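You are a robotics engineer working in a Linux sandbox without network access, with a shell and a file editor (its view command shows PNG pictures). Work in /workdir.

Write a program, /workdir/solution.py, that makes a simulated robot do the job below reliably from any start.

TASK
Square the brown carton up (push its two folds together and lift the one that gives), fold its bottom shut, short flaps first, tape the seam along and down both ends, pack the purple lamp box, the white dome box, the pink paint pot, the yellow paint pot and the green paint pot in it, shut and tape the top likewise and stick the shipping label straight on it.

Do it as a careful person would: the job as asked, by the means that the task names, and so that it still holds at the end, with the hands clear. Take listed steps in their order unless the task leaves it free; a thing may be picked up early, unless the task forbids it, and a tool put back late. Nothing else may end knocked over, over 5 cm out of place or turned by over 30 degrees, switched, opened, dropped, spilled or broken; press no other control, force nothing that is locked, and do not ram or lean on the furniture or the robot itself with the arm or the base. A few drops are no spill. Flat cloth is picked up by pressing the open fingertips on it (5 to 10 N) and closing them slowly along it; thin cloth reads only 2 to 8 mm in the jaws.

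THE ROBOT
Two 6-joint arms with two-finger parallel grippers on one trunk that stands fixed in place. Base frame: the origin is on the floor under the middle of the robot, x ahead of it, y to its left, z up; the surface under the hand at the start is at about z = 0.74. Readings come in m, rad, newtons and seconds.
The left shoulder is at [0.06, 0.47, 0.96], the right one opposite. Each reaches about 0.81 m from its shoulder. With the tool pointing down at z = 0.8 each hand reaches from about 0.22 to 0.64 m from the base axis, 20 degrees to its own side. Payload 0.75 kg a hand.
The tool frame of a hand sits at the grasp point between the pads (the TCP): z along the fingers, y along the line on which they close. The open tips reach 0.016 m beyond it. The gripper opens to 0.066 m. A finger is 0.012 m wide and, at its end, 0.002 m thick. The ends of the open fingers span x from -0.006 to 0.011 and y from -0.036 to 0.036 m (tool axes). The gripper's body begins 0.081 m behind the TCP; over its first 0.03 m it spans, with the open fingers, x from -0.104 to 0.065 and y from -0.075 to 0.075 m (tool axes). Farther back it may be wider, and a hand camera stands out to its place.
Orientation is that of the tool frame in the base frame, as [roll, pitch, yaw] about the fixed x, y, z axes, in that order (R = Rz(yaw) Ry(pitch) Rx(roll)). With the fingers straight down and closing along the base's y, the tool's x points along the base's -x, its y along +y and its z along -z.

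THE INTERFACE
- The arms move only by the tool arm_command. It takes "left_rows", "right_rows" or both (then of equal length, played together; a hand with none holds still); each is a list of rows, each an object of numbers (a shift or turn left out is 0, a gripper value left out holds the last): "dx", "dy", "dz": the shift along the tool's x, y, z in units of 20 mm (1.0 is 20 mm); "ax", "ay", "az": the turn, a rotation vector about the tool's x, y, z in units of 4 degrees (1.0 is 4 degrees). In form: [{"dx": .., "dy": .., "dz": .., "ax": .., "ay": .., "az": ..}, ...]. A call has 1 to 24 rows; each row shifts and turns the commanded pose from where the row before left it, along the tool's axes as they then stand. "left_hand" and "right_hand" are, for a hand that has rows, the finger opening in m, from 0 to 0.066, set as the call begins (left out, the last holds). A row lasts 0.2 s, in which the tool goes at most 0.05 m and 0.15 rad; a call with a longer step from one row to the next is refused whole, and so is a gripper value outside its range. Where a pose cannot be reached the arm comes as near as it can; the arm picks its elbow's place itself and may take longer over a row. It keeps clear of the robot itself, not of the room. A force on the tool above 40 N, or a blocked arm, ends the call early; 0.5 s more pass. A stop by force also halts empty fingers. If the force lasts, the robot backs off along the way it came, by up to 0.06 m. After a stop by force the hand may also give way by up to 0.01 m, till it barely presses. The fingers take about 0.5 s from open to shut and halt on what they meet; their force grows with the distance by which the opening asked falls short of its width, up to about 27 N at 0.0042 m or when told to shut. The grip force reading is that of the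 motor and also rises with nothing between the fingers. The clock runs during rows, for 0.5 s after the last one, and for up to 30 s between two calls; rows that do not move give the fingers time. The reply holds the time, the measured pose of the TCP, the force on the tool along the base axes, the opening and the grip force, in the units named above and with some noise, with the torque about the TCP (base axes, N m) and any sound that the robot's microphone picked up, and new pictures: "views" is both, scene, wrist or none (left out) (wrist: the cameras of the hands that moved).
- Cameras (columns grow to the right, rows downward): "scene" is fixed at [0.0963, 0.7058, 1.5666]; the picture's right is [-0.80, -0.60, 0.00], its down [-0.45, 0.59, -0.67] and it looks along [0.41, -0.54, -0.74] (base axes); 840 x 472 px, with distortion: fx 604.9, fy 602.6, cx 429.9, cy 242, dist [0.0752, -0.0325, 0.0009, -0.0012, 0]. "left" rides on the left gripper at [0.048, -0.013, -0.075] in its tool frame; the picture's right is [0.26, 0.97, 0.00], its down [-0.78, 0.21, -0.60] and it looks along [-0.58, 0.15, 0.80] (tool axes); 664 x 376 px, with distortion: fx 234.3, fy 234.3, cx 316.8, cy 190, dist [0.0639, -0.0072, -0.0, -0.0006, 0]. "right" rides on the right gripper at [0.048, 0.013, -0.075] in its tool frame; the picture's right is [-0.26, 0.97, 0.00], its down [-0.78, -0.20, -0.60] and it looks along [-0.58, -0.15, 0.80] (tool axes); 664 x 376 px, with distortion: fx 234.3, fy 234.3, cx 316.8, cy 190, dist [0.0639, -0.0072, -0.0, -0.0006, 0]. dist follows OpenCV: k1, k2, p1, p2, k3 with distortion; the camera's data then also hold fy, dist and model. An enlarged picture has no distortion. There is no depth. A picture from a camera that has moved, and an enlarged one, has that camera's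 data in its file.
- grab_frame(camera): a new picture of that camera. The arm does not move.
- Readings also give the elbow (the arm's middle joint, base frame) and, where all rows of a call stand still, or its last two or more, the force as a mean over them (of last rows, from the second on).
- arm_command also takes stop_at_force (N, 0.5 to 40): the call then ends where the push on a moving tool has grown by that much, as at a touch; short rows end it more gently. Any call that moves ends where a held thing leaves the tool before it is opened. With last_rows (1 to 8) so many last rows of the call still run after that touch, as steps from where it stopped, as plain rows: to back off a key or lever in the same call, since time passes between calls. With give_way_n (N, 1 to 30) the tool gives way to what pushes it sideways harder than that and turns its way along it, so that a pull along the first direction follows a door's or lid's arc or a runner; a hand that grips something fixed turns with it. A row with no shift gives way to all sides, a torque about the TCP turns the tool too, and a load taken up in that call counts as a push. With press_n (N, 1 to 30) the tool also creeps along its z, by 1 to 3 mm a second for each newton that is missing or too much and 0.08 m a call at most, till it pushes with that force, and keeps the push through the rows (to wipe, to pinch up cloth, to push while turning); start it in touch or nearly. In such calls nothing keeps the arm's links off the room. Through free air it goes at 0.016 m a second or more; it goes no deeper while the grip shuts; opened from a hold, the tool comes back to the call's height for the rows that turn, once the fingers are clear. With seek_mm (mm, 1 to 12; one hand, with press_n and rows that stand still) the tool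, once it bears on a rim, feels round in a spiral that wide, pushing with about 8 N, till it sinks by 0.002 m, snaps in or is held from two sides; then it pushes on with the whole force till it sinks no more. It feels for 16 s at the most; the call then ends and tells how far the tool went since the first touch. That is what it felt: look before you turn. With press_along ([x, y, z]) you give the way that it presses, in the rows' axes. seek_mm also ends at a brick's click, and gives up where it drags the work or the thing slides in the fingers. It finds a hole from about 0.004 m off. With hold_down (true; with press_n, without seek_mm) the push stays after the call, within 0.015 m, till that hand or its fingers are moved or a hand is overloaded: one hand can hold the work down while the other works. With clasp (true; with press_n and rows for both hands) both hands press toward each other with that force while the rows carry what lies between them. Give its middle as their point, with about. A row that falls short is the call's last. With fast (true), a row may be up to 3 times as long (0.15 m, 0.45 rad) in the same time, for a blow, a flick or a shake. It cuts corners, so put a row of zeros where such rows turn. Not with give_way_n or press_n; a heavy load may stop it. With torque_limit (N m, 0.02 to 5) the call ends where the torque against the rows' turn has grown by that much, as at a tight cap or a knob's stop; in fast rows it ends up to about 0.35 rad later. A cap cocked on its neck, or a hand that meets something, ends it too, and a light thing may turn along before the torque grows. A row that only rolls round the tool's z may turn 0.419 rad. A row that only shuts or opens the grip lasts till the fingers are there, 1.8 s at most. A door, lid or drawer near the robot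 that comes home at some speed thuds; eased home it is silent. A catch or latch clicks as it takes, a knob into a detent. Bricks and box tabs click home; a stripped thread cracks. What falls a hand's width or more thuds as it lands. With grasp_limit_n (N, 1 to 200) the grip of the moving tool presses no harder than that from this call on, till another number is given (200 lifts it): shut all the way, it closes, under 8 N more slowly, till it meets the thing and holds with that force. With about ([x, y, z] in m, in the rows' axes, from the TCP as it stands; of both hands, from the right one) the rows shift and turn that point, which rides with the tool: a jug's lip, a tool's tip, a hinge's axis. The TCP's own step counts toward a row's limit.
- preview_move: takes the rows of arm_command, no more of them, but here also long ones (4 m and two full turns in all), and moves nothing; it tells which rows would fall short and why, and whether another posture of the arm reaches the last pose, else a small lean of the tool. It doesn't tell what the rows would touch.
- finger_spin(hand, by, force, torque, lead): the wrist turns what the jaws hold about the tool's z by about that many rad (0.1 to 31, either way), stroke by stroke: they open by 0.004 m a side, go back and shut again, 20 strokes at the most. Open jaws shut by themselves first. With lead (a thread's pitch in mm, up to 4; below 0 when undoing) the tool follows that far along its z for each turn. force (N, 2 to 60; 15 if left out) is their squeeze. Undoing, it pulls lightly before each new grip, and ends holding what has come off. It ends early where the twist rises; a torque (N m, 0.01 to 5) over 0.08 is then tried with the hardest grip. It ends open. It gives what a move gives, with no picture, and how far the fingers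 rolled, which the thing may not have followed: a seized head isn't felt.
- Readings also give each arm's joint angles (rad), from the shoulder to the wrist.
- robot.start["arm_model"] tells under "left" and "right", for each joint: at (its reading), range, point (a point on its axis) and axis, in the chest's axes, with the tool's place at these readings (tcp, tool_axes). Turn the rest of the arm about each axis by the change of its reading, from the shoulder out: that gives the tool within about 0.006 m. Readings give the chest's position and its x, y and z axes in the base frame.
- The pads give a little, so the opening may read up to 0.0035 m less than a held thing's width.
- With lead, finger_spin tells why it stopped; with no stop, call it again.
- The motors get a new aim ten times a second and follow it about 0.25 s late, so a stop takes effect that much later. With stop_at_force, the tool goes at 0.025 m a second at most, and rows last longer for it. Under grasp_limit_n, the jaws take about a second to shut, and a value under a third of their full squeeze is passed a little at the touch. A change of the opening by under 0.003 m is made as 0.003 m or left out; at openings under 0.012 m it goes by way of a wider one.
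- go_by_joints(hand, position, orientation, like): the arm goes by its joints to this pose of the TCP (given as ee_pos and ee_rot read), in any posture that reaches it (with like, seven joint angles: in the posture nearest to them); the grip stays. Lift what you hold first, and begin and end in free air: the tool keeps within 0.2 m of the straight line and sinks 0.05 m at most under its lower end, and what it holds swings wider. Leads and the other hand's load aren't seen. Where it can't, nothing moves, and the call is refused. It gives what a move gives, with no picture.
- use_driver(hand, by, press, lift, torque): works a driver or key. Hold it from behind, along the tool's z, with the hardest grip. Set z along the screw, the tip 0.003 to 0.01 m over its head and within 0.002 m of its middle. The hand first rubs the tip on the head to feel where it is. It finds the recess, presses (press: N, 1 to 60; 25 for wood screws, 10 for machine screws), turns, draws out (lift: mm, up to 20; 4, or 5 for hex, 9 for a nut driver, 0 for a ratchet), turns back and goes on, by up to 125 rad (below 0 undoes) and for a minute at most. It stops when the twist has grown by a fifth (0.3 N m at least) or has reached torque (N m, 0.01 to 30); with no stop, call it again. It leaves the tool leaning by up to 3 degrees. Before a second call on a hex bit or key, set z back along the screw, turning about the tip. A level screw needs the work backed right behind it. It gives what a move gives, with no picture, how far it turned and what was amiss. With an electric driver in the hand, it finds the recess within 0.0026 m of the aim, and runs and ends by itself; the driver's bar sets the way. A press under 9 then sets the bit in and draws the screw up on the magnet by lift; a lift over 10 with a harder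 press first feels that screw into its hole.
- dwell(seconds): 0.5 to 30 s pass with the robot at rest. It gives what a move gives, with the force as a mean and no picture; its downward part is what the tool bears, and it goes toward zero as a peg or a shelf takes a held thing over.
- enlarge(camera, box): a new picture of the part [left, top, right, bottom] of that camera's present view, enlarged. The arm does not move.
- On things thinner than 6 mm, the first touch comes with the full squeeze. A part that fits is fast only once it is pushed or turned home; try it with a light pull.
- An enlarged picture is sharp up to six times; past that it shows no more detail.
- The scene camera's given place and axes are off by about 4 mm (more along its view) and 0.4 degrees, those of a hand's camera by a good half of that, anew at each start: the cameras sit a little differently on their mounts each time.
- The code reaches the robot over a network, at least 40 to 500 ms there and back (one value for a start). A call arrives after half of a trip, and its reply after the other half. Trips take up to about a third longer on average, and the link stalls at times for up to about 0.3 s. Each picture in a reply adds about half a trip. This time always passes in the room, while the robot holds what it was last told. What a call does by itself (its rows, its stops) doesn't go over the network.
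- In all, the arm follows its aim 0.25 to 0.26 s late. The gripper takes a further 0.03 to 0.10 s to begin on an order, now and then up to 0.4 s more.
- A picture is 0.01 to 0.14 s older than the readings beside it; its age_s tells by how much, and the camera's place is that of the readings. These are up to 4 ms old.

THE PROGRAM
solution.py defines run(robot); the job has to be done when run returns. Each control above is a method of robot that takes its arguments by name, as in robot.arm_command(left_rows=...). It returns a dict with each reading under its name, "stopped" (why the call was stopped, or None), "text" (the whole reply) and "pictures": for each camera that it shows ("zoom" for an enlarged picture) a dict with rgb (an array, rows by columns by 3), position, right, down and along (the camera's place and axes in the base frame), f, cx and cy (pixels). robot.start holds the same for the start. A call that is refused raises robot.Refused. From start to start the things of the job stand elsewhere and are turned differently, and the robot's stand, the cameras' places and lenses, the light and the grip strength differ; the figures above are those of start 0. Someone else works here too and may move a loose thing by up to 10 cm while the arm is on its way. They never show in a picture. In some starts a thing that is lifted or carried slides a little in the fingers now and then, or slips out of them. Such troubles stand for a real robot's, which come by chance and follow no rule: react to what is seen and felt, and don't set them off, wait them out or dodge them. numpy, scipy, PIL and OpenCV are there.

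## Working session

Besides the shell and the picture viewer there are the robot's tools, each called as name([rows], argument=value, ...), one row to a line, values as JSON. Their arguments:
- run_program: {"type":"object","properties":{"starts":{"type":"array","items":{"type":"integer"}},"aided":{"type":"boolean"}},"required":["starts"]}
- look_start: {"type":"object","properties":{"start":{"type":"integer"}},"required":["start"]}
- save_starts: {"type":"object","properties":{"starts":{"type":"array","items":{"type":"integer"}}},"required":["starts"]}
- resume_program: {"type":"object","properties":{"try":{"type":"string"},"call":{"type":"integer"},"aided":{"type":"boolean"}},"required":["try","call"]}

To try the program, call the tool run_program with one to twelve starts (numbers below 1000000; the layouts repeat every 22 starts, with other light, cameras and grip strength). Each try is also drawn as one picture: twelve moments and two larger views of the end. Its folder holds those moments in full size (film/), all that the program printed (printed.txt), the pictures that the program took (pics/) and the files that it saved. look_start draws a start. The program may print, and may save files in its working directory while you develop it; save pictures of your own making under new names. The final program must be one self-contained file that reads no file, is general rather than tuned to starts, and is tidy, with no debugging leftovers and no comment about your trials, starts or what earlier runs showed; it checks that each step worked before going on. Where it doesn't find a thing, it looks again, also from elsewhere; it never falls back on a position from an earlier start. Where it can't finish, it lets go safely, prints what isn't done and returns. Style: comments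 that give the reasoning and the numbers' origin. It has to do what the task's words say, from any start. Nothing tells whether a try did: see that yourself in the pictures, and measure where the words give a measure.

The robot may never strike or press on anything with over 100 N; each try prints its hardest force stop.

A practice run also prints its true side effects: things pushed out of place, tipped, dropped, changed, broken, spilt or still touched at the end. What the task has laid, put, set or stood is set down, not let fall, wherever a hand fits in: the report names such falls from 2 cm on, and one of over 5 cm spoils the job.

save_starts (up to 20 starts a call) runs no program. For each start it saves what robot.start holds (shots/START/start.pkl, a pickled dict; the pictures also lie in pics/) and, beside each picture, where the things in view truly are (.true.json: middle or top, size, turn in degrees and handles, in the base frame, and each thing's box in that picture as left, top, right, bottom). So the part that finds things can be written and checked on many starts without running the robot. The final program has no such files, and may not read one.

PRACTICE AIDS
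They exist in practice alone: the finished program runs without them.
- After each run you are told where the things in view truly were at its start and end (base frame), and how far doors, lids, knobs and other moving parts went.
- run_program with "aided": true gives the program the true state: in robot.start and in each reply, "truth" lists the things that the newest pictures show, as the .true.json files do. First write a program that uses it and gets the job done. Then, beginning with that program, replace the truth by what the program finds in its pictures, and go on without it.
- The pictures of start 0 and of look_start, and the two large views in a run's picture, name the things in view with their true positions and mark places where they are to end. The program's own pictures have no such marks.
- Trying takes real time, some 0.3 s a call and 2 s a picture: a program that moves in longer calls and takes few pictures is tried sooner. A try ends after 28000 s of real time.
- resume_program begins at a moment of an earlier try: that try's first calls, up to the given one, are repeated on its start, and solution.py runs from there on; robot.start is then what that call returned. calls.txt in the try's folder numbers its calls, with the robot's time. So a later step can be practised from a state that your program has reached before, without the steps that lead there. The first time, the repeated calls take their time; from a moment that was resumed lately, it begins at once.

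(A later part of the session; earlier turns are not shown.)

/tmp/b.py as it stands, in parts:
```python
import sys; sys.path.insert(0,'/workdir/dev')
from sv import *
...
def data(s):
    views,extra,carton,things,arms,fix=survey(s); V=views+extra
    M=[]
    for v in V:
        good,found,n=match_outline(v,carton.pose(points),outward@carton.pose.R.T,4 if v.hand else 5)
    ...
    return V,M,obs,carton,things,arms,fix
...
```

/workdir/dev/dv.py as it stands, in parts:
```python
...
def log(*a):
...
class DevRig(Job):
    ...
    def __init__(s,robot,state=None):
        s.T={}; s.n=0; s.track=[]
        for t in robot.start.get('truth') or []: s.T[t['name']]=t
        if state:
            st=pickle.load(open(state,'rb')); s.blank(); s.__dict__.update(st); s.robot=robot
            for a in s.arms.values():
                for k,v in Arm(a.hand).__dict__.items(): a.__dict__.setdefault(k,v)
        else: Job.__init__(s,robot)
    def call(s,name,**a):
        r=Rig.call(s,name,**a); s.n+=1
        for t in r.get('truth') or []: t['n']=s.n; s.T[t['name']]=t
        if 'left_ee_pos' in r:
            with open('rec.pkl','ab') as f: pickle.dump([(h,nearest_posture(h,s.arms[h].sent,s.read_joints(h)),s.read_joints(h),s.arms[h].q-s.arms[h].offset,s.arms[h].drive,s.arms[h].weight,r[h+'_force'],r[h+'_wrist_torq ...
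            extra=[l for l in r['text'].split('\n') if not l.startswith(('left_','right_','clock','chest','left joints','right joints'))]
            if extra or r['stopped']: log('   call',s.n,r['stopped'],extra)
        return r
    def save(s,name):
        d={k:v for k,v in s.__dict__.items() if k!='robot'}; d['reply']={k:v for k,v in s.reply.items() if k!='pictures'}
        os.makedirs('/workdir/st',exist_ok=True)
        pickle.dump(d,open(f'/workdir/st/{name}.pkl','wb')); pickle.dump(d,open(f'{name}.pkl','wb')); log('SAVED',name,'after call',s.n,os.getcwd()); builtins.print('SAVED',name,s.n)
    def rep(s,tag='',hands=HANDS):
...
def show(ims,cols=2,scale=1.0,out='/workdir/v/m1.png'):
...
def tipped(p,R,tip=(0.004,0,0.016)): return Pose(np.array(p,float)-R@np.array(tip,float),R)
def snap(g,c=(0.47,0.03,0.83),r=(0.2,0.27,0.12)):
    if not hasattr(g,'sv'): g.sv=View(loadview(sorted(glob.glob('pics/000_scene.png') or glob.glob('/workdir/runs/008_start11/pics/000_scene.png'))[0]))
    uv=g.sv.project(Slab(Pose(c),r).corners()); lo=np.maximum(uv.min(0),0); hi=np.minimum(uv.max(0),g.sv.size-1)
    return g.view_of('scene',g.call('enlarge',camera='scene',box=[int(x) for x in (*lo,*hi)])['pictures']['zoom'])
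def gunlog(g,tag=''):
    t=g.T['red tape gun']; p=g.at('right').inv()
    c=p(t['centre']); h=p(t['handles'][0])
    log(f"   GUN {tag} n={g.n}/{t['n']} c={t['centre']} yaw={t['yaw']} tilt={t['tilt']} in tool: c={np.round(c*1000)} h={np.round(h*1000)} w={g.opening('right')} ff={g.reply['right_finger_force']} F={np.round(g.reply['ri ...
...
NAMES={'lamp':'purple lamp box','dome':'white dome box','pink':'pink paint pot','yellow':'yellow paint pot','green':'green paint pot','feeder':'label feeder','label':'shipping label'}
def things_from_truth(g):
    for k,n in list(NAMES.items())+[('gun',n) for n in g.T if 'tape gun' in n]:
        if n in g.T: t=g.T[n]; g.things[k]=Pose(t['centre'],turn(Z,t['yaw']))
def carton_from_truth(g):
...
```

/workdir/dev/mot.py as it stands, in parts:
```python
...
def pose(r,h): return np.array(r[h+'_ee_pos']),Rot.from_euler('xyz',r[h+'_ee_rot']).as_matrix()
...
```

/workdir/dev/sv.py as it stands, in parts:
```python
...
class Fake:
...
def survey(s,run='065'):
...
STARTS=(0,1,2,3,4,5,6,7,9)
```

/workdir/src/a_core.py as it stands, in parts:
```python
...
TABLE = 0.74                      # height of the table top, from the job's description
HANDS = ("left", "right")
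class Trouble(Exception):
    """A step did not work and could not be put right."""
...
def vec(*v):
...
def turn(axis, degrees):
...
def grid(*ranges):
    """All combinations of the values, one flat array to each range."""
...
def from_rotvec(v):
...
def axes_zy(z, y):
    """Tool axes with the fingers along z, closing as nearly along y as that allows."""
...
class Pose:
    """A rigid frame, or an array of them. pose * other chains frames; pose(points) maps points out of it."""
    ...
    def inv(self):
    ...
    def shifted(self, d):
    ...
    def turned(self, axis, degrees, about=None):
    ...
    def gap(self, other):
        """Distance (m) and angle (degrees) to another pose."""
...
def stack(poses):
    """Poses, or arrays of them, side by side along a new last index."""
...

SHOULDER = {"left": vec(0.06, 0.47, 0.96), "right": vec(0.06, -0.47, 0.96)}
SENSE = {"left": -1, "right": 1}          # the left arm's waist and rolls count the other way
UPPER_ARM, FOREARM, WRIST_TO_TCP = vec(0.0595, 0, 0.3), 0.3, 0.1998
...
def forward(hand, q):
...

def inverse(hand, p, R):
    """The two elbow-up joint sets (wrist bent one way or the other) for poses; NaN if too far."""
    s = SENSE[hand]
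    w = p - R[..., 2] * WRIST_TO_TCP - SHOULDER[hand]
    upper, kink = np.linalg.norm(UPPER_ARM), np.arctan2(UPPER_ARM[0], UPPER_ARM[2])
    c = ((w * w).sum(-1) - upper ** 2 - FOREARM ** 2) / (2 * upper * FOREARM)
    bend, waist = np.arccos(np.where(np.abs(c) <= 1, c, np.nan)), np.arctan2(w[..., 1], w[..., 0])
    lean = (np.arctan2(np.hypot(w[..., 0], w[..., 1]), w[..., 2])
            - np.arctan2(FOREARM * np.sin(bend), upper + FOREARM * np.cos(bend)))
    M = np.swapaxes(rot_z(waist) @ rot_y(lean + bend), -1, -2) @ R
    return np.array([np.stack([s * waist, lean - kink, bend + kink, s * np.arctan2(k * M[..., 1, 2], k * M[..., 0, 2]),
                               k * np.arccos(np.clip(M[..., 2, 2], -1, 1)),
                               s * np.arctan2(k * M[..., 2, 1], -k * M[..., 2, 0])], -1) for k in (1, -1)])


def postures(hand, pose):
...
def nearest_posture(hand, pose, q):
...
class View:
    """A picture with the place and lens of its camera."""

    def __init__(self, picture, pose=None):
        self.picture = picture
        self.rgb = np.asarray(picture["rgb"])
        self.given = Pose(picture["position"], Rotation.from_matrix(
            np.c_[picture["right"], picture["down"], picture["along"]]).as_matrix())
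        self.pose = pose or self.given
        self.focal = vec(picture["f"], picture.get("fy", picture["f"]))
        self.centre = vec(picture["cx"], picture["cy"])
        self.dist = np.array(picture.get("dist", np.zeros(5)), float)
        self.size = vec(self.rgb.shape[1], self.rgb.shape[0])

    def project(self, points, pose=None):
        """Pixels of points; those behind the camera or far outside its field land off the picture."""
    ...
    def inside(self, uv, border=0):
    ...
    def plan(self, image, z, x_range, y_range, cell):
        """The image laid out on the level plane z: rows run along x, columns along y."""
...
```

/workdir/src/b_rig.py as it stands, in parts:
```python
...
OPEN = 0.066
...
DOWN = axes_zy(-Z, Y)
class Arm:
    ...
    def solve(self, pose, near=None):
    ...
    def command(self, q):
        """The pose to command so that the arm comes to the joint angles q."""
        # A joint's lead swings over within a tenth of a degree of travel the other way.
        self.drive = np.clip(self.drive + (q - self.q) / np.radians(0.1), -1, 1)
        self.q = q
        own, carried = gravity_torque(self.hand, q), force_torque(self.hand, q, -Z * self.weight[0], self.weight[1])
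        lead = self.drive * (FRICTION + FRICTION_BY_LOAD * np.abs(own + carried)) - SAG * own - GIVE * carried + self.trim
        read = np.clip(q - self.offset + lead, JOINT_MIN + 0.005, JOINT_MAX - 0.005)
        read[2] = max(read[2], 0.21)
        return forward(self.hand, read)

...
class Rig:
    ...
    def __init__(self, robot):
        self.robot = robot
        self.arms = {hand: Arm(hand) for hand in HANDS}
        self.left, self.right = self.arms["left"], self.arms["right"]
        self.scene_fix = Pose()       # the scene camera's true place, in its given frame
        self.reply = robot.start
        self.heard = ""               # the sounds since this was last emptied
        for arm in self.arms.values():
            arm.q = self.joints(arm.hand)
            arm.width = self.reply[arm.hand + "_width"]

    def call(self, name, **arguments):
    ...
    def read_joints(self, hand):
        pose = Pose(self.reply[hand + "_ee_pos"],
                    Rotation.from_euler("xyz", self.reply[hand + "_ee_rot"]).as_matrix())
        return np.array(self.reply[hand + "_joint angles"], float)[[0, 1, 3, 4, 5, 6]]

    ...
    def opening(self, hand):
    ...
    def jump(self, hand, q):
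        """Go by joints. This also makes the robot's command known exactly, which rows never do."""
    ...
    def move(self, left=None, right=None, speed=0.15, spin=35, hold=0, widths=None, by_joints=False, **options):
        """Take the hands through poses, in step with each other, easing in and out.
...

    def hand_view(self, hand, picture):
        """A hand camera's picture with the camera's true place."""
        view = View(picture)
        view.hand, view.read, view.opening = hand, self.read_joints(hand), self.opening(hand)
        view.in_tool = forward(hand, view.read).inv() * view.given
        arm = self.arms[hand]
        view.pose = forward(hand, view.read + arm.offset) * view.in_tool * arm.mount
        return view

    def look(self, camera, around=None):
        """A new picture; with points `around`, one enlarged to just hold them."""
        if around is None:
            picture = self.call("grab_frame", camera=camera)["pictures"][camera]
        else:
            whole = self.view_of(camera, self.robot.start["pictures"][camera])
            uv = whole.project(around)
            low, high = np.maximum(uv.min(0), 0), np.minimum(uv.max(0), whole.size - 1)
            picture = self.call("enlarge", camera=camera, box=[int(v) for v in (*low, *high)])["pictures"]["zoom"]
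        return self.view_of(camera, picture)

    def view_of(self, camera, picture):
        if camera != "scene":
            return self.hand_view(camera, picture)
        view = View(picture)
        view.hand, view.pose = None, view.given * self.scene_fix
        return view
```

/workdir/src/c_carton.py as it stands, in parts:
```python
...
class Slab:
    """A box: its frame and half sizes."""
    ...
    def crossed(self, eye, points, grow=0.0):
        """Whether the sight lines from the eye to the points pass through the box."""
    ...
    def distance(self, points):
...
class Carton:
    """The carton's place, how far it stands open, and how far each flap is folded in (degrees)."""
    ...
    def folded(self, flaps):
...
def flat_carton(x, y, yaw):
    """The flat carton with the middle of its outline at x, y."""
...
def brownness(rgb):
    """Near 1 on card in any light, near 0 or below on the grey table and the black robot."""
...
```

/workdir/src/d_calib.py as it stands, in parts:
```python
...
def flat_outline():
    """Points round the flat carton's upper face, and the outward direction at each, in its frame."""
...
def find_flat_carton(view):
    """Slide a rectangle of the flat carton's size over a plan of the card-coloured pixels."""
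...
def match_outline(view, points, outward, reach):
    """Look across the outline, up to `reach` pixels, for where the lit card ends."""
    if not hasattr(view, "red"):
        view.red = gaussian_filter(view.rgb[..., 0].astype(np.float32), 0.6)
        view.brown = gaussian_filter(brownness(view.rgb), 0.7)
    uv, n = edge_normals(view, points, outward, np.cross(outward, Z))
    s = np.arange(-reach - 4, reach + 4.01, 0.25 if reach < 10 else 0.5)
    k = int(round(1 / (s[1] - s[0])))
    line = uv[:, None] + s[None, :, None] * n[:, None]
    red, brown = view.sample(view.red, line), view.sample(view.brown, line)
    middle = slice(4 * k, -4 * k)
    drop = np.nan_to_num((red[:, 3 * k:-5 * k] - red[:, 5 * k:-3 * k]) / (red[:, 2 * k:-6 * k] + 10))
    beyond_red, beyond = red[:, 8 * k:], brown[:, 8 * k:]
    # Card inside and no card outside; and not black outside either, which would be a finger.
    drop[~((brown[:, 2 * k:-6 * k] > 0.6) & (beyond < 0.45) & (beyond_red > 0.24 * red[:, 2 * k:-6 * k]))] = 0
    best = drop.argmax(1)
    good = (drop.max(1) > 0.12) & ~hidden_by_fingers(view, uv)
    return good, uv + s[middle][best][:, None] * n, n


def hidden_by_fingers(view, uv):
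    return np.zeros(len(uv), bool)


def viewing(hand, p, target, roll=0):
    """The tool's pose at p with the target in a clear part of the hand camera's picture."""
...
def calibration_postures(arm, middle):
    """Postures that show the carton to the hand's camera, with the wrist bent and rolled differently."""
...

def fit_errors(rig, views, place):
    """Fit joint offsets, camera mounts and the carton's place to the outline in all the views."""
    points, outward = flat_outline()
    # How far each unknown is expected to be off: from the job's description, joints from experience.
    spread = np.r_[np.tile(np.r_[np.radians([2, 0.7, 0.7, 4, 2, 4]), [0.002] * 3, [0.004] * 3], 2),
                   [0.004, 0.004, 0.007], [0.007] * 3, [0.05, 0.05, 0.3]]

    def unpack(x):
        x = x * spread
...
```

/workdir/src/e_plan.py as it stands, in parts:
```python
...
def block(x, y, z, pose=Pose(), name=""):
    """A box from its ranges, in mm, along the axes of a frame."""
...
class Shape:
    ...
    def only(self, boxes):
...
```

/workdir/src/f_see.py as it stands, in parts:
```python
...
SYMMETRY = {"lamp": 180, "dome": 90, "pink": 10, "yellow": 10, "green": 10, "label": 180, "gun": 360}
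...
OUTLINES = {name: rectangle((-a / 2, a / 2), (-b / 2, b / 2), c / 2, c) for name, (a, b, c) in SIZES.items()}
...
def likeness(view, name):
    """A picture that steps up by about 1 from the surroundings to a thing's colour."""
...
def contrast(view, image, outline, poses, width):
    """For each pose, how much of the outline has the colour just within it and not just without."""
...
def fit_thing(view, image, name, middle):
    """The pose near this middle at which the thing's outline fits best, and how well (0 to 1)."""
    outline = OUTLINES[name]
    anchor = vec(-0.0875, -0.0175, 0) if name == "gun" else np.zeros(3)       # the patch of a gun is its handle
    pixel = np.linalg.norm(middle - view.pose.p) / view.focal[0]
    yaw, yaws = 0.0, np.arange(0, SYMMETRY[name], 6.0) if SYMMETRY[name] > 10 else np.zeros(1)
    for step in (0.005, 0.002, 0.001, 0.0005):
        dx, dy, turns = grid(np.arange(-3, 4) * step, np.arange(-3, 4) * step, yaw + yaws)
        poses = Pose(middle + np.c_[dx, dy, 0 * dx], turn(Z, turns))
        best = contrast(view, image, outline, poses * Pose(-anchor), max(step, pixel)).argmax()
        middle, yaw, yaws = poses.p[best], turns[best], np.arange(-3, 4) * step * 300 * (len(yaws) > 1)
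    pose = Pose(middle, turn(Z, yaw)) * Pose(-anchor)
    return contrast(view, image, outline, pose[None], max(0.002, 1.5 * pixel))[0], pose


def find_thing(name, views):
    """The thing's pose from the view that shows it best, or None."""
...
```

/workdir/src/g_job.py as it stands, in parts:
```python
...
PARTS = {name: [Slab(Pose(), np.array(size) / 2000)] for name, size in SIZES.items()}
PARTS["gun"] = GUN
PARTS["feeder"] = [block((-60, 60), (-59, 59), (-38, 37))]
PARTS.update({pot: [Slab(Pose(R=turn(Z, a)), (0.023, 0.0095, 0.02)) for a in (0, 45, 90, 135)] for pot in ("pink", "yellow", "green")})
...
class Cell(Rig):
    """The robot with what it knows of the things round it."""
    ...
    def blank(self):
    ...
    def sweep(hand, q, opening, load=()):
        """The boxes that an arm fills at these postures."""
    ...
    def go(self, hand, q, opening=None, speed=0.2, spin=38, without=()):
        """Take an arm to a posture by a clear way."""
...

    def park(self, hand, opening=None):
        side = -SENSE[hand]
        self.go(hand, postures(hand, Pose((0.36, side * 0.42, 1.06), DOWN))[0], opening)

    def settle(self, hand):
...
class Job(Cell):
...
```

```bash
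cd /workdir && cat > /tmp/d.py <<'EOF'
import sys; sys.path.insert(0,'/workdir/dev'); sys.path.insert(0,'/tmp')
from b import *
def fit3(d,truth,base,tie,use):
    V,M,obs,carton,things,arms,fix=d; names=[k for k in OUTLINES if k!='gun']
    spread=np.r_[np.tile(np.r_[np.radians((2,.7,.7,4,2,4)),[0.002]*3,[0.004]*3],2),[0.004,0.004,0.007],[0.007]*3,[0.05,0.05,0.3],[0.0004 if truth else 0.05]*12,np.tile(base,2)]
    place=np.r_[(carton.pose.p-carton.pose.R[:,0]*WIDE/2)[:2],np.arctan2(carton.pose.R[1,0],carton.pose.R[0,0])-np.pi/2]
    def fk(x,h,q):
        k=HANDS.index(h); e=x[45+6*k:][:6]
        return Pose(SHOULDER[h]+e[:3],from_rotvec(e[3:]))*Pose(-SHOULDER[h])*forward(h,q+x[12*k:][:6])
    def f(x,full=False):
        x=x*spread; C=flat_carton(*(place+x[30:33])); W=C.pose(points); P=[]; out=[]
        for i,(v,(good,found,n)) in enumerate(zip(V,M)):
            if v.hand: a=x[12*HANDS.index(v.hand):][:12]; p=fk(x,v.hand,v.read)*v.in_tool*Pose(a[6:9],from_rotvec(a[9:]))
            else: p=v.given*Pose(x[24:27],from_rotvec(x[27:30]))
            P.append(p)
            if i<use: out.append(((v.project(W[good],p)-found[good])*n[good]).sum(1)/3)
        if full: return C,lambda h,q:fk(x,h,q),x
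        o=np.ravel([(V[i].project(things[k].p+Z*OUTLINES[k][0,2]+np.r_[x[33+2*names.index(k):][:2],0],P[i])[0]-uv)/(0.6 if V[i].hand else 0.8) for i,k,uv in obs if tie]); o=o/np.sqrt(np.sqrt(1+(o/2)**2))
        return np.r_[np.concatenate(out),o,x/np.maximum(spread,1e-9)]
    r=least_squares(f,np.zeros(57),method='lm',max_nfev=500); return f(r.x,True)
Q={h:[postures(h,Pose((x,-SENSE[h]*y,z),R))[0] for x,y,z,R in ((0.42,0.2,0.76,DOWN),(0.42,0.2,0.76,turn(Z,90)@DOWN),(0.4,0.0,0.85,DOWN),(0.4,0.05,0.95,turn(X,45*SENSE[h])@DOWN),(0.35,0.12,0.9,turn(X,80*SENSE[h])@DOWN))] for h in HANDS}
B3=np.r_[.004,.004,.002,0,0,0]; B6=np.r_[.004,.004,.002,.003,.003,0]
for s in map(int,sys.argv[1:]):
    d=data(s); C0,f0,x0=fit3(d,1,B6,1,99); print(s,np.round(x0[45:]*1000,1))
    for name,a in (('now',(0*B3,0,13)),('b3',(B3,0,13)),('b6',(B6,0,13)),('b3+views',(B3,0,99)),('b3+tie',(B3,1,99))):
        C,f1,x=fit3(d,0,*a)
        print('  ',name.ljust(9),[np.round([np.linalg.norm((C.pose.inv()*f1(h,q)).p-(C0.pose.inv()*f0(h,q)).p)*1000 for q in Q[h]],1) for h in HANDS])
EOF
export OMP_NUM_THREADS=1 OPENBLAS_NUM_THREADS=1; python3 /tmp/d.py 4 9 > /tmp/o1 & python3 /tmp/d.py 7 2 5; wait; cat /tmp/o1
```

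```text
7 [-5.8  0.9  0.5  1.3 -0.8  0.   1.1  3.8  0.3 -3.4 -0.4  0. ]
   now       [array([1.1, 1.1, 1.4, 1.6, 1.6]), array([0.6, 0.6, 0.3, 0.5, 0.3])]
   b3        [array([1. , 1. , 1.1, 1.4, 1.4]), array([0.8, 0.8, 0.4, 0.5, 0.4])]
   b6        [array([1.1, 1.1, 1. , 1.1, 1.3]), array([0.4, 0.4, 0.3, 0.2, 0.2])]
   b3+views  [array([0.4, 0.4, 0.4, 0.7, 0.7]), array([1. , 1. , 0.6, 0.7, 0.6])]
   b3+tie    [array([0.1, 0.1, 0.2, 0.3, 0.3]), array([0.8, 0.8, 0.6, 0.7, 0.5])]
2 [-0.6 -1.4  0.5  0.3 -1.7  0.  -5.9 -0.1  0.1  0.9  1.   0. ]
   now       [array([1. , 1. , 1.4, 1.4, 1.3]), array([0.8, 0.8, 0.7, 0.9, 0.7])]
   b3        [array([0.9, 0.9, 1.2, 1.3, 1.1]), array([0.7, 0.7, 0.7, 0.8, 0.7])]
   b6        [array([0.9, 0.9, 1.3, 1.2, 1.1]), array([0.7, 0.7, 0.7, 0.8, 0.7])]
   b3+views  [array([0.9, 0.9, 1.3, 1.4, 1.3]), array([0.3, 0.3, 0.3, 0.4, 0.5])]
   b3+tie    [array([0.5, 0.5, 0.4, 0.5, 0.5]), array([0.1, 0.1, 0.3, 0.3, 0.3])]
5 [-4.  -0.2 -0.5 -0.3 -0.   0.   1.   4.6  1.1 -1.9 -1.1  0. ]
   now       [array([2.6, 2.6, 0.7, 1.2, 1.9]), array([0.5, 0.5, 1.3, 1.4, 1.1])]
   b3        [array([2.1, 2.1, 0.7, 1.1, 1.4]), array([0.5, 0.5, 0.9, 1. , 0.8])]
   b6        [array([2.2, 2.2, 0.7, 1.1, 1.5]), array([0.5, 0.5, 0.9, 1. , 0.7])]
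   b3+views  [array([2.4, 2.4, 1. , 1.5, 1.8]), array([0.5, 0.5, 0.2, 0.1, 0.1])]
   b3+tie    [array([1.3, 1.3, 0.5, 0.8, 0.9]), array([0.6, 0.6, 0.2, 0.2, 0.3])]
4 [ 9.5  2.5  1.6 -0.6 -1.8  0.   0.2  0.6  1.7  0.5 -0.4  0. ]
   now       [array([0.4, 0.4, 1. , 0.7, 0.7]), array([1.3, 1.3, 1.5, 1.5, 1.3])]
   b3        [array([1.4, 1.4, 1.4, 1.4, 1.6]), array([1.3, 1.3, 1.8, 1.9, 1.5])]
   b6        [array([1.4, 1.4, 1.4, 1.4, 1.6]), array([1.2, 1.2, 1.8, 1.9, 1.4])]
   b3+views  [array([1.5, 1.5, 0.8, 0.9, 1.6]), array([0.4, 0.4, 0.7, 0.7, 0.4])]
   b3+tie    [array([0.3, 0.3, 0.4, 0.4, 0.5]), array([0.1, 0.1, 0.3, 0.3, 0.2])]
9 [ 2.4  3.8  0.8 -3.1  0.   0.   3.6  1.   1.7  3.2  2.2  0. ]
   now       [array([2.1, 2.1, 1.8, 2.3, 2.2]), array([1.4, 1.4, 1.2, 1.5, 1.4])]
   b3        [array([2.4, 2.4, 2.2, 2.2, 2.1]), array([1.1, 1.1, 0.7, 0.8, 0.5])]
   b6        [array([2.1, 2.1, 2. , 2.1, 2. ]), array([0.9, 0.9, 0.3, 0.4, 0.5])]
   b3+views  [array([2.3, 2.3, 1.7, 1.9, 1.9]), array([0.7, 0.7, 1.4, 1.6, 1.4])]
   b3+tie    [array([0.7, 0.7, 0.6, 0.8, 0.7]), array([0.2, 0.2, 0.5, 0.8, 0.4])]
```

```bash
cd /workdir && cat > /tmp/a.py <<'EOF'
import sys; sys.path.insert(0,'/workdir/dev')
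from sv import *
ims=[]
for s in STARTS:
    views,extra,carton,things,arms,fix=survey(s)
    im,ok=extra[0].plan(extra[0].rgb,TABLE,(0.15,1.0),(-0.85,0.85),0.0035); im=np.ascontiguousarray(im[::-1,::-1])
    for x in (0.2,0.7,0.8): cv2.line(im,(0,int((1.0-x)/0.0035)),(600,int((1.0-x)/0.0035)),(0,255,0),1)
    for y in (-.6,0,.6): cv2.line(im,(int((.85-y)/0.0035),0),(int((.85-y)/0.0035),300),(0,255,0),1)
    ims.append(im)
show(ims,3,1.0)
EOF
python3 /tmp/a.py
```

```text
(no output)
```

View /workdir/v/m1.png

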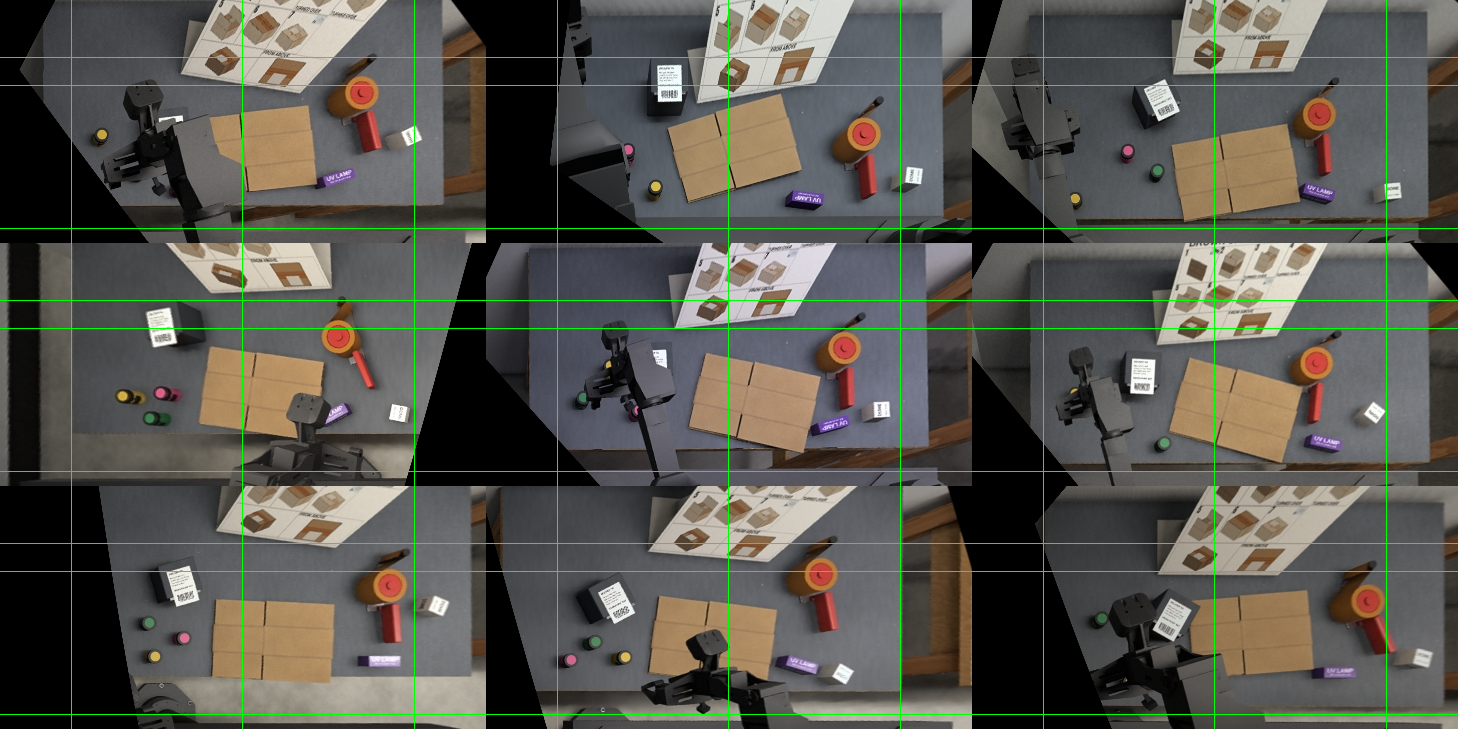

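```bash
cd /workdir
git init -q . 2>/dev/null; cat > .gitignore <<'EOF'
runs
shots
pics
st
v
start0
__pycache__
EOF
git add -A >/dev/null 2>&1; git -c user.name=a -c user.email=a@b commit -qm "before perception" 2>&1 | tail -1
python3 - <<'EOF'
import re
s=open('src/a_core.py').read()
s=s.replace('''SHOULDER = {"left": vec(0.06, 0.47, 0.96), "right": vec(0.06, -0.47, 0.96)}
''','''READ_SHOULDER = {"left": vec(0.06, 0.47, 0.96), "right": vec(0.06, -0.47, 0.96)}
SHOULDER = dict(READ_SHOULDER)            # where the shoulders truly are, once the arms are calibrated
''')
s=s.replace('''def inverse(hand, p, R):''','''def as_read(hand, q):
    """The tool's pose as the robot reckons it from these readings."""
    return forward(hand, q).shifted(READ_SHOULDER[hand] - SHOULDER[hand])


def inverse(hand, p, R):''')
open('src/a_core.py','w').write(s)
s=open('src/b_rig.py').read()
s=s.replace("return forward(self.hand, read)","return as_read(self.hand, read)")
s=s.replace('''        pose = Pose(self.reply[hand + "_ee_pos"],
                    Rotation.from_euler("xyz", self.reply[hand + "_ee_rot"]).as_matrix())
''','')
a=s.index("    def hand_view(self"); 
s=s[:a]+'''    def look(self, camera, around=None):
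        """A new picture; with points `around`, the scene camera's is enlarged to just hold them."""
        if around is None:
            return self.view(camera, self.call("grab_frame", camera=camera)["pictures"][camera])
        uv = self.scene.project(around, self.scene.given * self.scene_fix)
        box = np.r_[np.maximum(uv.min(0), 0), np.minimum(uv.max(0), self.scene.size - 1)]
        return self.view(camera, self.call("enlarge", camera=camera, box=[int(v) for v in box])["pictures"]["zoom"])

    def view(self, camera, picture):
        """A picture just taken, with the true place of its camera and the arms as they stand in it."""
        view = View(picture)
        view.camera, view.read = camera, {hand: self.read_joints(hand) for hand in HANDS}
        view.opening = {hand: self.opening(hand) for hand in HANDS}
        if camera != "scene":
            view.given = as_read(camera, view.read[camera]).inv() * view.given
        self.place(view)
        return view

    def place(self, view):
        arm = self.arms.get(view.camera)
        view.pose = forward(arm.hand, view.read[arm.hand] + arm.offset) * view.given * arm.mount if arm else view.given * self.scene_fix
'''
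s=s.replace('''        self.scene_fix = Pose()  ''','''        self.scene = View(robot.start["pictures"]["scene"])
        self.scene_fix = Pose()  ''')
open('src/b_rig.py','w').write(s)
s=open('src/a_core.py').read()
s=s.replace('''    def __init__(self, picture, pose=None):
        self.picture = picture
''','''    def __init__(self, picture):
''').replace("self.pose = pose or self.given","self.pose = self.given")
open('src/a_core.py','w').write(s)

s=open('src/d_calib.py').read()
s=s.replace(''' & ~hidden_by_fingers(view, uv)''','').replace('''def hidden_by_fingers(view, uv):
    return np.zeros(len(uv), bool)


''','').replace("good = (drop.max(1) > 0.12)","good = drop.max(1) > 0.12")
s=s[:s.index("def fit_errors")]+'''class Calibration:
    """The errors of joints, shoulders and cameras, and the flat carton's place, as fitted to some views."""

    # How far each unknown is expected to be off: cameras from the job's description, arms as measured.
    ARM = np.r_[np.radians([2, 0.7, 0.7, 4, 2, 4]), 0.004, 0.004, 0.002, [0.002] * 3, [0.004] * 3]
    SPREAD = np.r_[ARM, ARM, 0.004, 0.004, 0.007, [0.007] * 3, 0.05, 0.05, 0.3]

    def __init__(self, rig, views, place):
        self.rig, self.views, self.place = rig, views, place
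        self.points, self.outward = flat_outline()
        self.x = np.zeros(len(self.SPREAD))
        self.sightings = []           # for each thing, its views with the direction in which each shows it

    def use(self, x):
        """Put these errors into force. Returns the carton."""
        x = x * self.SPREAD
        for hand, part in zip(HANDS, (x[:15], x[15:30])):
            arm = self.rig.arms[hand]
            arm.offset, arm.mount = part[:6], Pose(part[9:12], from_rotvec(part[12:]))
            SHOULDER[hand] = READ_SHOULDER[hand] + part[6:9]
        self.rig.scene_fix = Pose(x[30:33], from_rotvec(x[33:36]))
        for view in self.views:
            self.rig.place(view)
        return flat_carton(*(self.place + x[36:]))

    def tie(self, top, views_and_points):
        """Note where several views see one point at the height `top`: they must come to agree on it."""
        if len(views_and_points) > 1:
            self.sightings.append((top, [(view, view.pose.inv()(point)) for view, point in views_and_points]))

    def disagreement(self):
        """How far, in pixels, the sightings of each thing lie from their mean."""
        found = [[]]
        for top, seen in self.sightings:
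            eyes, rays = np.array([(view.pose.p, view.pose.R @ ray) for view, ray in seen]).swapaxes(0, 1)
            spots = (eyes + rays * ((top - eyes[:, 2]) / rays[:, 2])[:, None])[:, :2]
            sharp = np.array([view.focal[0] for view, _ in seen]) * -rays[:, 2] / (rays * rays).sum(1)
            found.append(((spots - np.average(spots, 0, sharp ** 2)) * sharp[:, None]).ravel())
        return np.concatenate(found)

    def fit(self, reaches):
        """Match the outline within each reach (pixels) in turn. Returns the share of it that fits in each view."""
        for reach in reaches:
            carton = self.use(self.x)
            matches = [match_outline(view, carton.pose(self.points), self.outward @ carton.pose.R.T,
                                     min(reach, 14) + 2 if view.camera == "scene" else reach) for view in self.views]

            def misses(x):
                world = self.use(x).pose(self.points)
                return [((view.project(world[good]) - found[good]) * n[good]).sum(1)
                        for view, (good, found, n) in zip(self.views, matches)]

            def errors(x):
                # Neighbouring points of the outline err alike, so each counts for a third only.
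                return np.r_[np.concatenate(misses(x)) / 3, self.disagreement() / 0.7]

            for _ in range(2):
                weight = 1 / np.sqrt(1 + (errors(self.x) / max(reach / 15, 0.25)) ** 2) / max(1, reach / 8)
                ties = len(self.disagreement())
                weight[len(weight) - ties:] = 1 / np.sqrt(1 + (self.disagreement() / 2) ** 2)
                self.x = least_squares(lambda x: np.r_[errors(x) * weight, x], self.x, method="lm", max_nfev=130).x
        return np.array([np.sum(np.abs(miss) < 1.2) / len(self.points) for miss in misses(self.x)])
'''
open('src/d_calib.py','w').write(s)

s=open('src/f_see.py').read()
s+='''

def find_notice(views):
    """The foot of the instruction sheet that stands at the back of the table: 420 mm of white edge."""
    edge = np.array([(0, y, 0, -1, 0, 0, 0) for y in np.linspace(-0.205, 0.205, 30)])
    x, y, yaw = grid(np.arange(0.55, 0.95, 0.005), np.arange(-0.2, 0.21, 0.02), np.arange(-20, 21, 2))
    poses = Pose(np.c_[x, y, 0 * x + TABLE], turn(Z, yaw))
    fits = np.max([contrast(view, likeness(view, "notice"), edge, poses, 0.005) for view in views], axis=0)
    return poses[fits.argmax()] if fits.max() > 0.5 else None


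# ------------------------------------------------------- finding the carton

class Silhouette:
    """A view's card-coloured pixels, redrawn as a small picture without distortion round a point."""
    SIZE, FIELD = 256, 0.3            # pixels, and metres to either side of that point

    def __init__(self, view, middle, arms):
        self.eye = Pose(view.pose.p, axes_zy(middle - view.pose.p, -Z))
        self.focal = self.SIZE / 2 * np.linalg.norm(middle - view.pose.p) / self.FIELD
        row, column = grid(*[(np.arange(self.SIZE) - self.SIZE / 2) / self.focal] * 2)
        uv = view.project(self.eye(np.c_[column, row, 0 * row + 1])).reshape(self.SIZE, self.SIZE, 2).astype(np.float32)
        rgb = cv2.remap(cv2.GaussianBlur(view.rgb, (0, 0), 0.5 * view.focal[0] / self.focal + 0.1), uv, None, cv2.INTER_LINEAR)
        self.card = np.clip((brownness(rgb) - 0.2) / 0.5, 0, 1)
        # Card in deep shade cannot be told from the arms, and where an arm is the card may be hidden.
        front = [slab for slab in arms if np.linalg.norm(slab.pose.p - self.eye.p) < np.linalg.norm(middle - self.eye.p) + 0.15]
        self.known = np.clip((rgb.max(2) - 45.0) / 20, 0, 1) * np.maximum(self.card, cv2.dilate(self.draw(front), np.ones((5, 5))) == 0)

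    def draw(self, slabs):
        picture = np.zeros((self.SIZE, self.SIZE), np.uint8)
        for corners in self.eye.inv()(np.array([slab.corners() for slab in slabs]).reshape(-1, 8, 3)):
            if corners[:, 2].min() > 0.02:
                uv = (corners[:, :2] / corners[:, 2:] * self.focal + self.SIZE / 2) * 16
                cv2.fillConvexPoly(picture, cv2.convexHull(np.rint(uv).astype(np.int32)), 255, cv2.LINE_AA, 4)
        return picture.astype(np.float32) / 255

    def misfit(self, slabs, blur):
        difference = cv2.GaussianBlur(((self.draw(slabs) - self.card) * self.known).astype(np.float32), (0, 0), blur)
        return difference[::int(blur), ::int(blur)].ravel() * int(blur)


def fit_carton(carton, silhouettes, free):
    """Slide, turn and shear the carton and swing its free flaps till it covers just the card in the pictures.

    Returns it, with the share of its area that does not agree with them."""
    def varied(x):
        pose = carton.pose.turned(Z, x[2], carton.middle.p).shifted((x[0] / 1000, x[1] / 1000, 0))
        return Carton(pose, carton.opened + x[3] * shears, carton.flaps).folded(
            {flap: carton.flaps[flap] + angle for flap, angle in zip(free, x[4:])})

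    def misfit(x, blur):
        slabs = varied(x).slabs()
        return np.concatenate([silhouette.misfit(slabs, blur) for silhouette in silhouettes])

    shears = carton.flaps["front", -1] < 45       # a shut bottom holds the tube square
    x, steps = np.zeros(4 + len(free)), np.r_[2, 2, 0.8, 1, [2] * len(free)]
    stiffness = np.r_[0.001, 0.001, 0.003, 0.1, [0.02] * len(free)]       # a weak pull toward what is expected
    for blur in (12, 12, 8, 8, 5, 0, 3, 3, 1.5, 1.5):
        if not blur:
            # A flap that is far from where it should be gives no slope to follow, so each is tried all round.
            for k, flap in enumerate(free, 4):
                tries = np.r_[x[k], np.arange(-70, 100, 15) - carton.flaps[flap]]
                x[k] = min(tries, key=lambda a: np.sum(misfit(np.r_[x[:k], a, x[k + 1:]], 3) ** 2) + stiffness[k] * a * a)
            continue
        now = misfit(x, blur)
        slopes = np.array([misfit(x + step, blur) - misfit(x - step, blur) for step in np.diag(steps)]) / (2 * steps[:, None])
        held = stiffness + (np.arange(len(x)) > 2) * 100 * (blur > 5)
        x -= np.linalg.solve(slopes @ slopes.T + np.diag(held), slopes @ now + stiffness * x)
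    slabs = varied(x).slabs()
    drawn = [silhouette.draw(slabs) * silhouette.known for silhouette in silhouettes]
    return varied(x), sum((d * (1 - s.card)).sum() for d, s in zip(drawn, silhouettes)) / (sum(d.sum() for d in drawn) + 1)
'''
open('src/f_see.py','w').write(s)

s=open('src/g_job.py').read()
s=s.replace('''    def park(self, hand, opening=None):
        side = -SENSE[hand]
        self.go(hand, postures(hand, Pose((0.36, side * 0.42, 1.06), DOWN))[0], opening)
''','''    def resting(self, hand):
        """A raised posture in which the arm hides least of the table from the scene camera."""
        eye = self.scene.given.p
        table = np.stack(grid(np.arange(0.28, 0.66, 0.06), np.arange(-0.56, 0.57, 0.07), [TABLE]), -1)
        station = np.stack(grid(np.arange(0.24, 0.61, 0.06), np.arange(-0.18, 0.19, 0.06), [0.8, 1.0]), -1)

        def cost(q):
            slabs = self.sweep(hand, q, OPEN)
            hidden = np.any([slab.crossed(eye, np.r_[table, station], 0.01) for slab in slabs], axis=0)
            return hidden.sum() - 8 * q[0] - 5 * q[1] + 1000 * (min(slab.distance(eye[None])[0] for slab in slabs) < 0.12)
        return min((vec(waist, lean, 1.5 - lean, 0, 1.4, 0) for waist in np.arange(-1.4, 0.3, 0.2) for lean in (-0.3, -0.55, -0.8)), key=cost)

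    def park(self, hand, opening=None):
        self.go(hand, self.rests[hand], opening)

    def look_from(self, hand, q):
        return self.view(hand, self.move(**{hand: q}, speed=0.2, hold=1, views="wrist")["pictures"][hand])

    def survey(self):
        """Calibrate the arms on the flat carton and find everything on the table."""
        self.rests = {hand: self.resting(hand) for hand in HANDS}
        for hand in HANDS:
            self.jump(hand, self.arms[hand].q - [0, 0.02, 0, 0, 0, 0])
        for _ in range(3):
            self.move(self.rests["left"], self.rests["right"], speed=0.2)
            whole = self.look("scene")
            place = find_flat_carton(whole)
            if place is None:
                self.rests = {hand: q - [0.3, 0, 0, 0, 0, 0] for hand, q in self.rests.items()}
                continue
            middle = vec(*place[:2], TABLE + 0.01)
            views = [self.look("scene", Slab(Pose(middle), (0.2, 0.27, 0)).corners())]
            sides = [whole] + [self.look("scene", block((220, 750), sorted((k * 100, k * 680)), (740, 800)).corners()) for k in (1, -1)]
            for hand in HANDS:
                views += [self.look_from(hand, q) for q in calibration_postures(self.arms[hand], middle)]
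                side = vec(1, -SENSE[hand], 1)
                sides += [self.look_from(hand, postures(hand, viewing(hand, p * side, target * side, roll))[0])
                          for p, target, roll in (((0.36, 0.36, 1.0), (0.5, 0.38, TABLE), 0), ((0.42, 0.3, 1.02), (0.47, 0.5, TABLE), -70))]
                self.move(**{hand: self.rests[hand]}, speed=0.2)
            reads = {hand: arm.q - arm.offset for hand, arm in self.arms.items()}
            calibration = Calibration(self, views, place)
            shares = calibration.fit((45, 30, 18, 10, 5, 3))
            calibration.views = views = views + sides
            calibration.use(calibration.x)
            found = {name: find_thing(name, views[::-1]) for name in OUTLINES}
            for name in ("pink", "yellow", "green", "dome", "label"):
                if found[name]:
                    fits = [(view, *fit_thing(view, likeness(view, name), name, found[name].p)) for view in views
                            if view.inside(view.project(found[name].p), 10).all()]
                    top = Z * OUTLINES[name][0, 2]
                    calibration.tie(found[name].p[2] + top[2], [(view, pose.p + top) for view, fit, pose in fits if fit > 0.78])
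            log("ties", [len(seen) for _, seen in calibration.sightings], calibration.disagreement().std(), np.round(shares, 2))
            calibration.fit((3, 3))
            log("ties", calibration.disagreement().std(), np.round(calibration.x * calibration.SPREAD, 4))
            self.carton = calibration.use(calibration.x)
            for hand, arm in self.arms.items():
                arm.q = reads[hand] + arm.offset
            self.views = views
            # All views agree on the carton unless it was moved meanwhile.
            if shares.min() > 0.25:
                break
        else:
            raise Trouble("the flat carton was not found")
        self.things = {name: find_thing(name, sides) or find_thing(name, views) for name in OUTLINES}
        self.things["feeder"] = self.things["label"]
        self.things["notice"] = find_notice(sides)
''')
s=s.replace('''PARTS["feeder"] = [block((-60, 60), (-59, 59), (-38, 37))]''','''PARTS["feeder"] = [block((-60, 60), (-33, 85), (-75, -1))]       # in the frame of its label
PARTS["notice"] = [block((0, 100), (-215, 215), (0, 300), Pose(R=turn(Y, 15)))]''')
open('src/g_job.py','w').write(s)

s=open('src/f_see.py').read()
s=s.replace('''    pose = Pose(middle, turn(Z, yaw)) * Pose(-anchor)
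''','''    if name == "label":
        yaw = yaw % 180 - 180         # its free end, along its -y, is the one toward the robot
    pose = Pose(middle, turn(Z, yaw)) * Pose(-anchor)
''')
open('src/f_see.py','w').write(s)

s=open('dev/dv.py').read()
s=s.replace("s.blank(); s.__dict__.update(st); s.robot=robot","s.blank(); s.__dict__.update(st); s.robot=robot; SHOULDER.update(st.get('shoulder',{}))")
s=s.replace("d={k:v for k,v in s.__dict__.items() if k!='robot'};","d={k:v for k,v in s.__dict__.items() if k not in('robot','views')}; d['shoulder']=dict(SHOULDER);")
s=s.replace("os.makedirs('/workdir/st',exist_ok=True)\n        pickle.dump(d,open(f'/workdir/st/{name}.pkl','wb')); ","").replace("; builtins.print('SAVED',name,s.n)","")
s=s.replace("nearest_posture(h,s.arms[h].sent,s.read_joints(h))","None")
a=s.index("def snap("); b=s.index("def gunlog")
s=s[:a]+"def snap(g,c=(0.47,0.03,0.83),r=(0.2,0.27,0.12)): return g.look('scene',Slab(Pose(c),r).corners())\n"+s[b:]
s=s.replace("if n in g.T: t=g.T[n]; g.things[k]=Pose(t['centre'],turn(Z,t['yaw']))","if n in g.T and k!='feeder': t=g.T[n]; g.things[k]=Pose(t['centre'],turn(Z,t['yaw']))")
s+='''
def guarded(f):
    import traceback
    def run(robot):
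        try: f(robot)
        except Exception: log(traceback.format_exc()); builtins.print('EXC',traceback.format_exc().splitlines()[-1])
    return run
def truth_of(g,k):
    t=g.T.get(NAMES.get(k,'red tape gun')); return t and Pose(t['centre'],turn(Z,t['yaw']))
'''
open('dev/dv.py','w').write(s)
EOF
cat > solution.py <<'EOF'
import sys; sys.path.insert(0,'/workdir/dev')
from dv import *
@guarded
def run(robot):
    g=DevRig(robot); t0=time.time()
    try: g.survey()
    finally: pickle.dump(([v for v in g.views if [v.__dict__.pop(k,0) for k in('red','brown')]],g.T),open('views2.pkl','wb'))
    g.save('cal'); log(time.time()-t0,g.rests)
    log('carton',np.round((g.carton.pose.p-g.T['brown carton']['centre'])*1000,1))
    for k,p in g.things.items():
        t=truth_of(g,k) if k in OUTLINES else None
        log(k,p and (np.round(p.p,3),t and np.round((p.p-t.p)*1000,1),t and round(p.gap(t)[1]%SYMMETRY[k],1)))
EOF
python3 - <<'EOF'
import sys; sys.path.insert(0,'/workdir/dev')
from dv import *
for s in range(20):
    st=pickle.load(open(f'shots/{s}/start.pkl','rb'))
    class R: start=st
    g=Job(R); t=time.time(); print(s,np.round(g.scene.given.p,2),[np.round(g.resting(h)[:2],2) for h in HANDS],np.round(forward('left',g.resting('left')).p,2))
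EOF
```

```text
bash: line 266: git: command not found
0 [0.1  0.71 1.57] [array([-1.4, -0.3]), array([ 0.2, -0.3])] [0.11 0.78 1.09]
1 [-0.25  0.42  1.52] [array([ 0.2 , -0.55]), array([ 0.2, -0.3])] [0.3  0.42 1.07]
2 [-0.11  0.41  1.7 ] [array([-0.6, -0.3]), array([ 0.2, -0.3])] [0.32 0.65 1.09]
3 [ 0.29 -0.79  1.57] [array([ 0.2, -0.3]), array([-0.8, -0.8])] [0.37 0.41 1.09]
4 [-0.15  0.76  1.87] [array([-1.2, -0.8]), array([ 0.2, -0.3])] [0.12 0.63 1.04]
5 [-0.1   0.68  2.01] [array([-1.2 , -0.55]), array([ 0.2, -0.3])] [0.15 0.69 1.07]
6 [0.4  0.64 1.58] [array([ 0.2, -0.8]), array([ 0.2, -0.3])] [0.23 0.44 1.04]
7 [0.21 1.11 1.76] [array([-1. , -0.8]), array([ 0.2, -0.3])] [0.15 0.62 1.04]
8 [0.16 0.76 1.4 ] [array([-1.2, -0.8]), array([ 0.2, -0.3])] [0.12 0.63 1.04]
9 [0.21 0.72 1.49] [array([-1.2, -0.3]), array([ 0.2, -0.3])] [0.17 0.76 1.09]
10 [ 0.07 -0.88  1.94] [array([ 0.2, -0.3]), array([-1.4, -0.3])] [0.37 0.41 1.09]
11 [ 0.22 -0.72  1.59] [array([ 0.2, -0.3]), array([-1.2, -0.3])] [0.37 0.41 1.09]
12 [0.1  0.92 1.76] [array([-1.4, -0.3]), array([ 0.2, -0.3])] [0.11 0.78 1.09]
13 [0.05 0.59 1.6 ] [array([-1.4, -0.3]), array([ 0.2, -0.3])] [0.11 0.78 1.09]
14 [ 0.37 -0.68  1.66] [array([ 0.2, -0.3]), array([ 0.2, -0.8])] [0.37 0.41 1.09]
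15 [0.29 0.64 1.63] [array([-0.8, -0.3]), array([ 0.2, -0.3])] [0.28 0.7  1.09]
16 [0.33 0.93 1.4 ] [array([-0.8, -0.8]), array([ 0.2, -0.3])] [0.18 0.59 1.04]
17 [ 0.22 -0.61  1.79] [array([ 0.2, -0.3]), array([-0.8, -0.3])] [0.37 0.41 1.09]
18 [ 0.26 -0.74  1.61] [array([ 0.2, -0.3]), array([-0.8, -0.8])] [0.37 0.41 1.09]
19 [0.07 1.15 1.71] [array([-1.4, -0.8]), array([ 0.2, -0.3])] [0.09 0.64 1.04]
```

```bash
cd /workdir && mkdir -p bak && cp -r src bak/src_$(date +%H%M)
```

```text
(no output)
```

run_program(starts=[8], aided=true)

```text
start 8: the program ran to its end; ended at 67 s after 25 calls; force stops 0; side effects: none; picture: runs/066_start8/film.png
truly, at the start (base frame, m): brown carton middle [0.397, 0.065, 0.742], turned -82.0 degrees; purple lamp box middle [0.324, -0.292, 0.756], turned 105.0 degrees; brown carton inside top [0.353, 0.059, 0.828], turned -82.0 degrees; white dome box middle [0.456, -0.517, 0.76], turned -38.0 degrees; pink paint pot middle [0.429, 0.338, 0.76], turned -90.0 degrees; yellow paint pot middle [0.479, 0.42, 0.76], turned -90.0 degrees; green paint pot middle [0.34, 0.269, 0.76], turned 149.0 degrees; shipping label middle [0.545, 0.238, 0.815], turned -84.0 degrees; brown carton back bottom flap middle [0.327, -0.116, 0.752], turned to 0.0 degrees (shut 90.0, open 0.0); brown carton back wall middle [0.42, -0.104, 0.752], turned to 178.0 degrees (shut 90.0, open 0.0); brown carton left wall middle [0.392, 0.099, 0.749], turned to 2.0 degrees (shut 90.0, open 0.0); brown carton left bottom flap middle [0.303, 0.087, 0.749], turned to 0.0 degrees (shut 90.0, open 0.0); brown carton left top flap middle [0.481, 0.111, 0.749], turned to 0.0 degrees (shut 90.0, open 0.0); brown carton front bottom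 flap middle [0.304, 0.052, 0.742], turned to 0.0 degrees (shut 90.0, open 0.0); brown carton back top flap middle [0.513, -0.091, 0.752], turned to 0.0 degrees (shut 90.0, open 0.0); label feeder middle [0.571, 0.241, 0.777], turned -84.0 degrees
truly, at the end (base frame, m): brown carton middle [0.397, 0.065, 0.742], turned -82.0 degrees; purple lamp box middle [0.324, -0.292, 0.756], turned 105.0 degrees; brown carton inside top [0.353, 0.059, 0.828], turned -82.0 degrees; white dome box middle [0.456, -0.517, 0.76], turned -38.0 degrees; pink paint pot middle [0.429, 0.338, 0.76], turned -90.0 degrees; yellow paint pot middle [0.479, 0.42, 0.76], turned -90.0 degrees; green paint pot middle [0.34, 0.269, 0.76], turned 149.0 degrees; shipping label middle [0.545, 0.238, 0.815], turned -84.0 degrees; red tape gun middle [0.536, -0.341, 0.769], turned 11.0 degrees; brown carton right wall middle [0.424, -0.139, 0.745], turned to 2.0 degrees (shut 90.0, open 0.0); brown carton back bottom flap middle [0.327, -0.116, 0.752], turned to 0.0 degrees (shut 90.0, open 0.0)
truly, parts that move: brown carton back bottom flap turns from 90 (shut) to 0 (open) degrees: 0 at the start, 0 to 0 on the way, 0 at the end; brown carton back wall turns from 90 (shut) to 0 (open) degrees: 178 at the start, 178 to 178 on the way, 178 at the end; brown carton left wall turns from 90 (shut) to 0 (open) degrees: 2 at the start, 2 to 2 on the way, 2 at the end; brown carton left bottom flap turns from 90 (shut) to 0 (open) degrees: 0 at the start, 0 to 0 on the way, 0 at the end; brown carton left top flap turns from 90 (shut) to 0 (open) degrees: 0 at the start, 0 to 0 on the way, 0 at the end; brown carton front bottom flap turns from 90 (shut) to 0 (open) degrees: 0 at the start, 0 to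 0 on the way, 0 at the end; brown carton back top flap turns from 90 (shut) to 0 (open) degrees: 0 at the start, 0 to 0 on the way, 0 at the end; brown carton front top flap turns from 90 (shut) to 0 (open) degrees: 0 at the start, 0 to 0 on the way, 0 at the end
```

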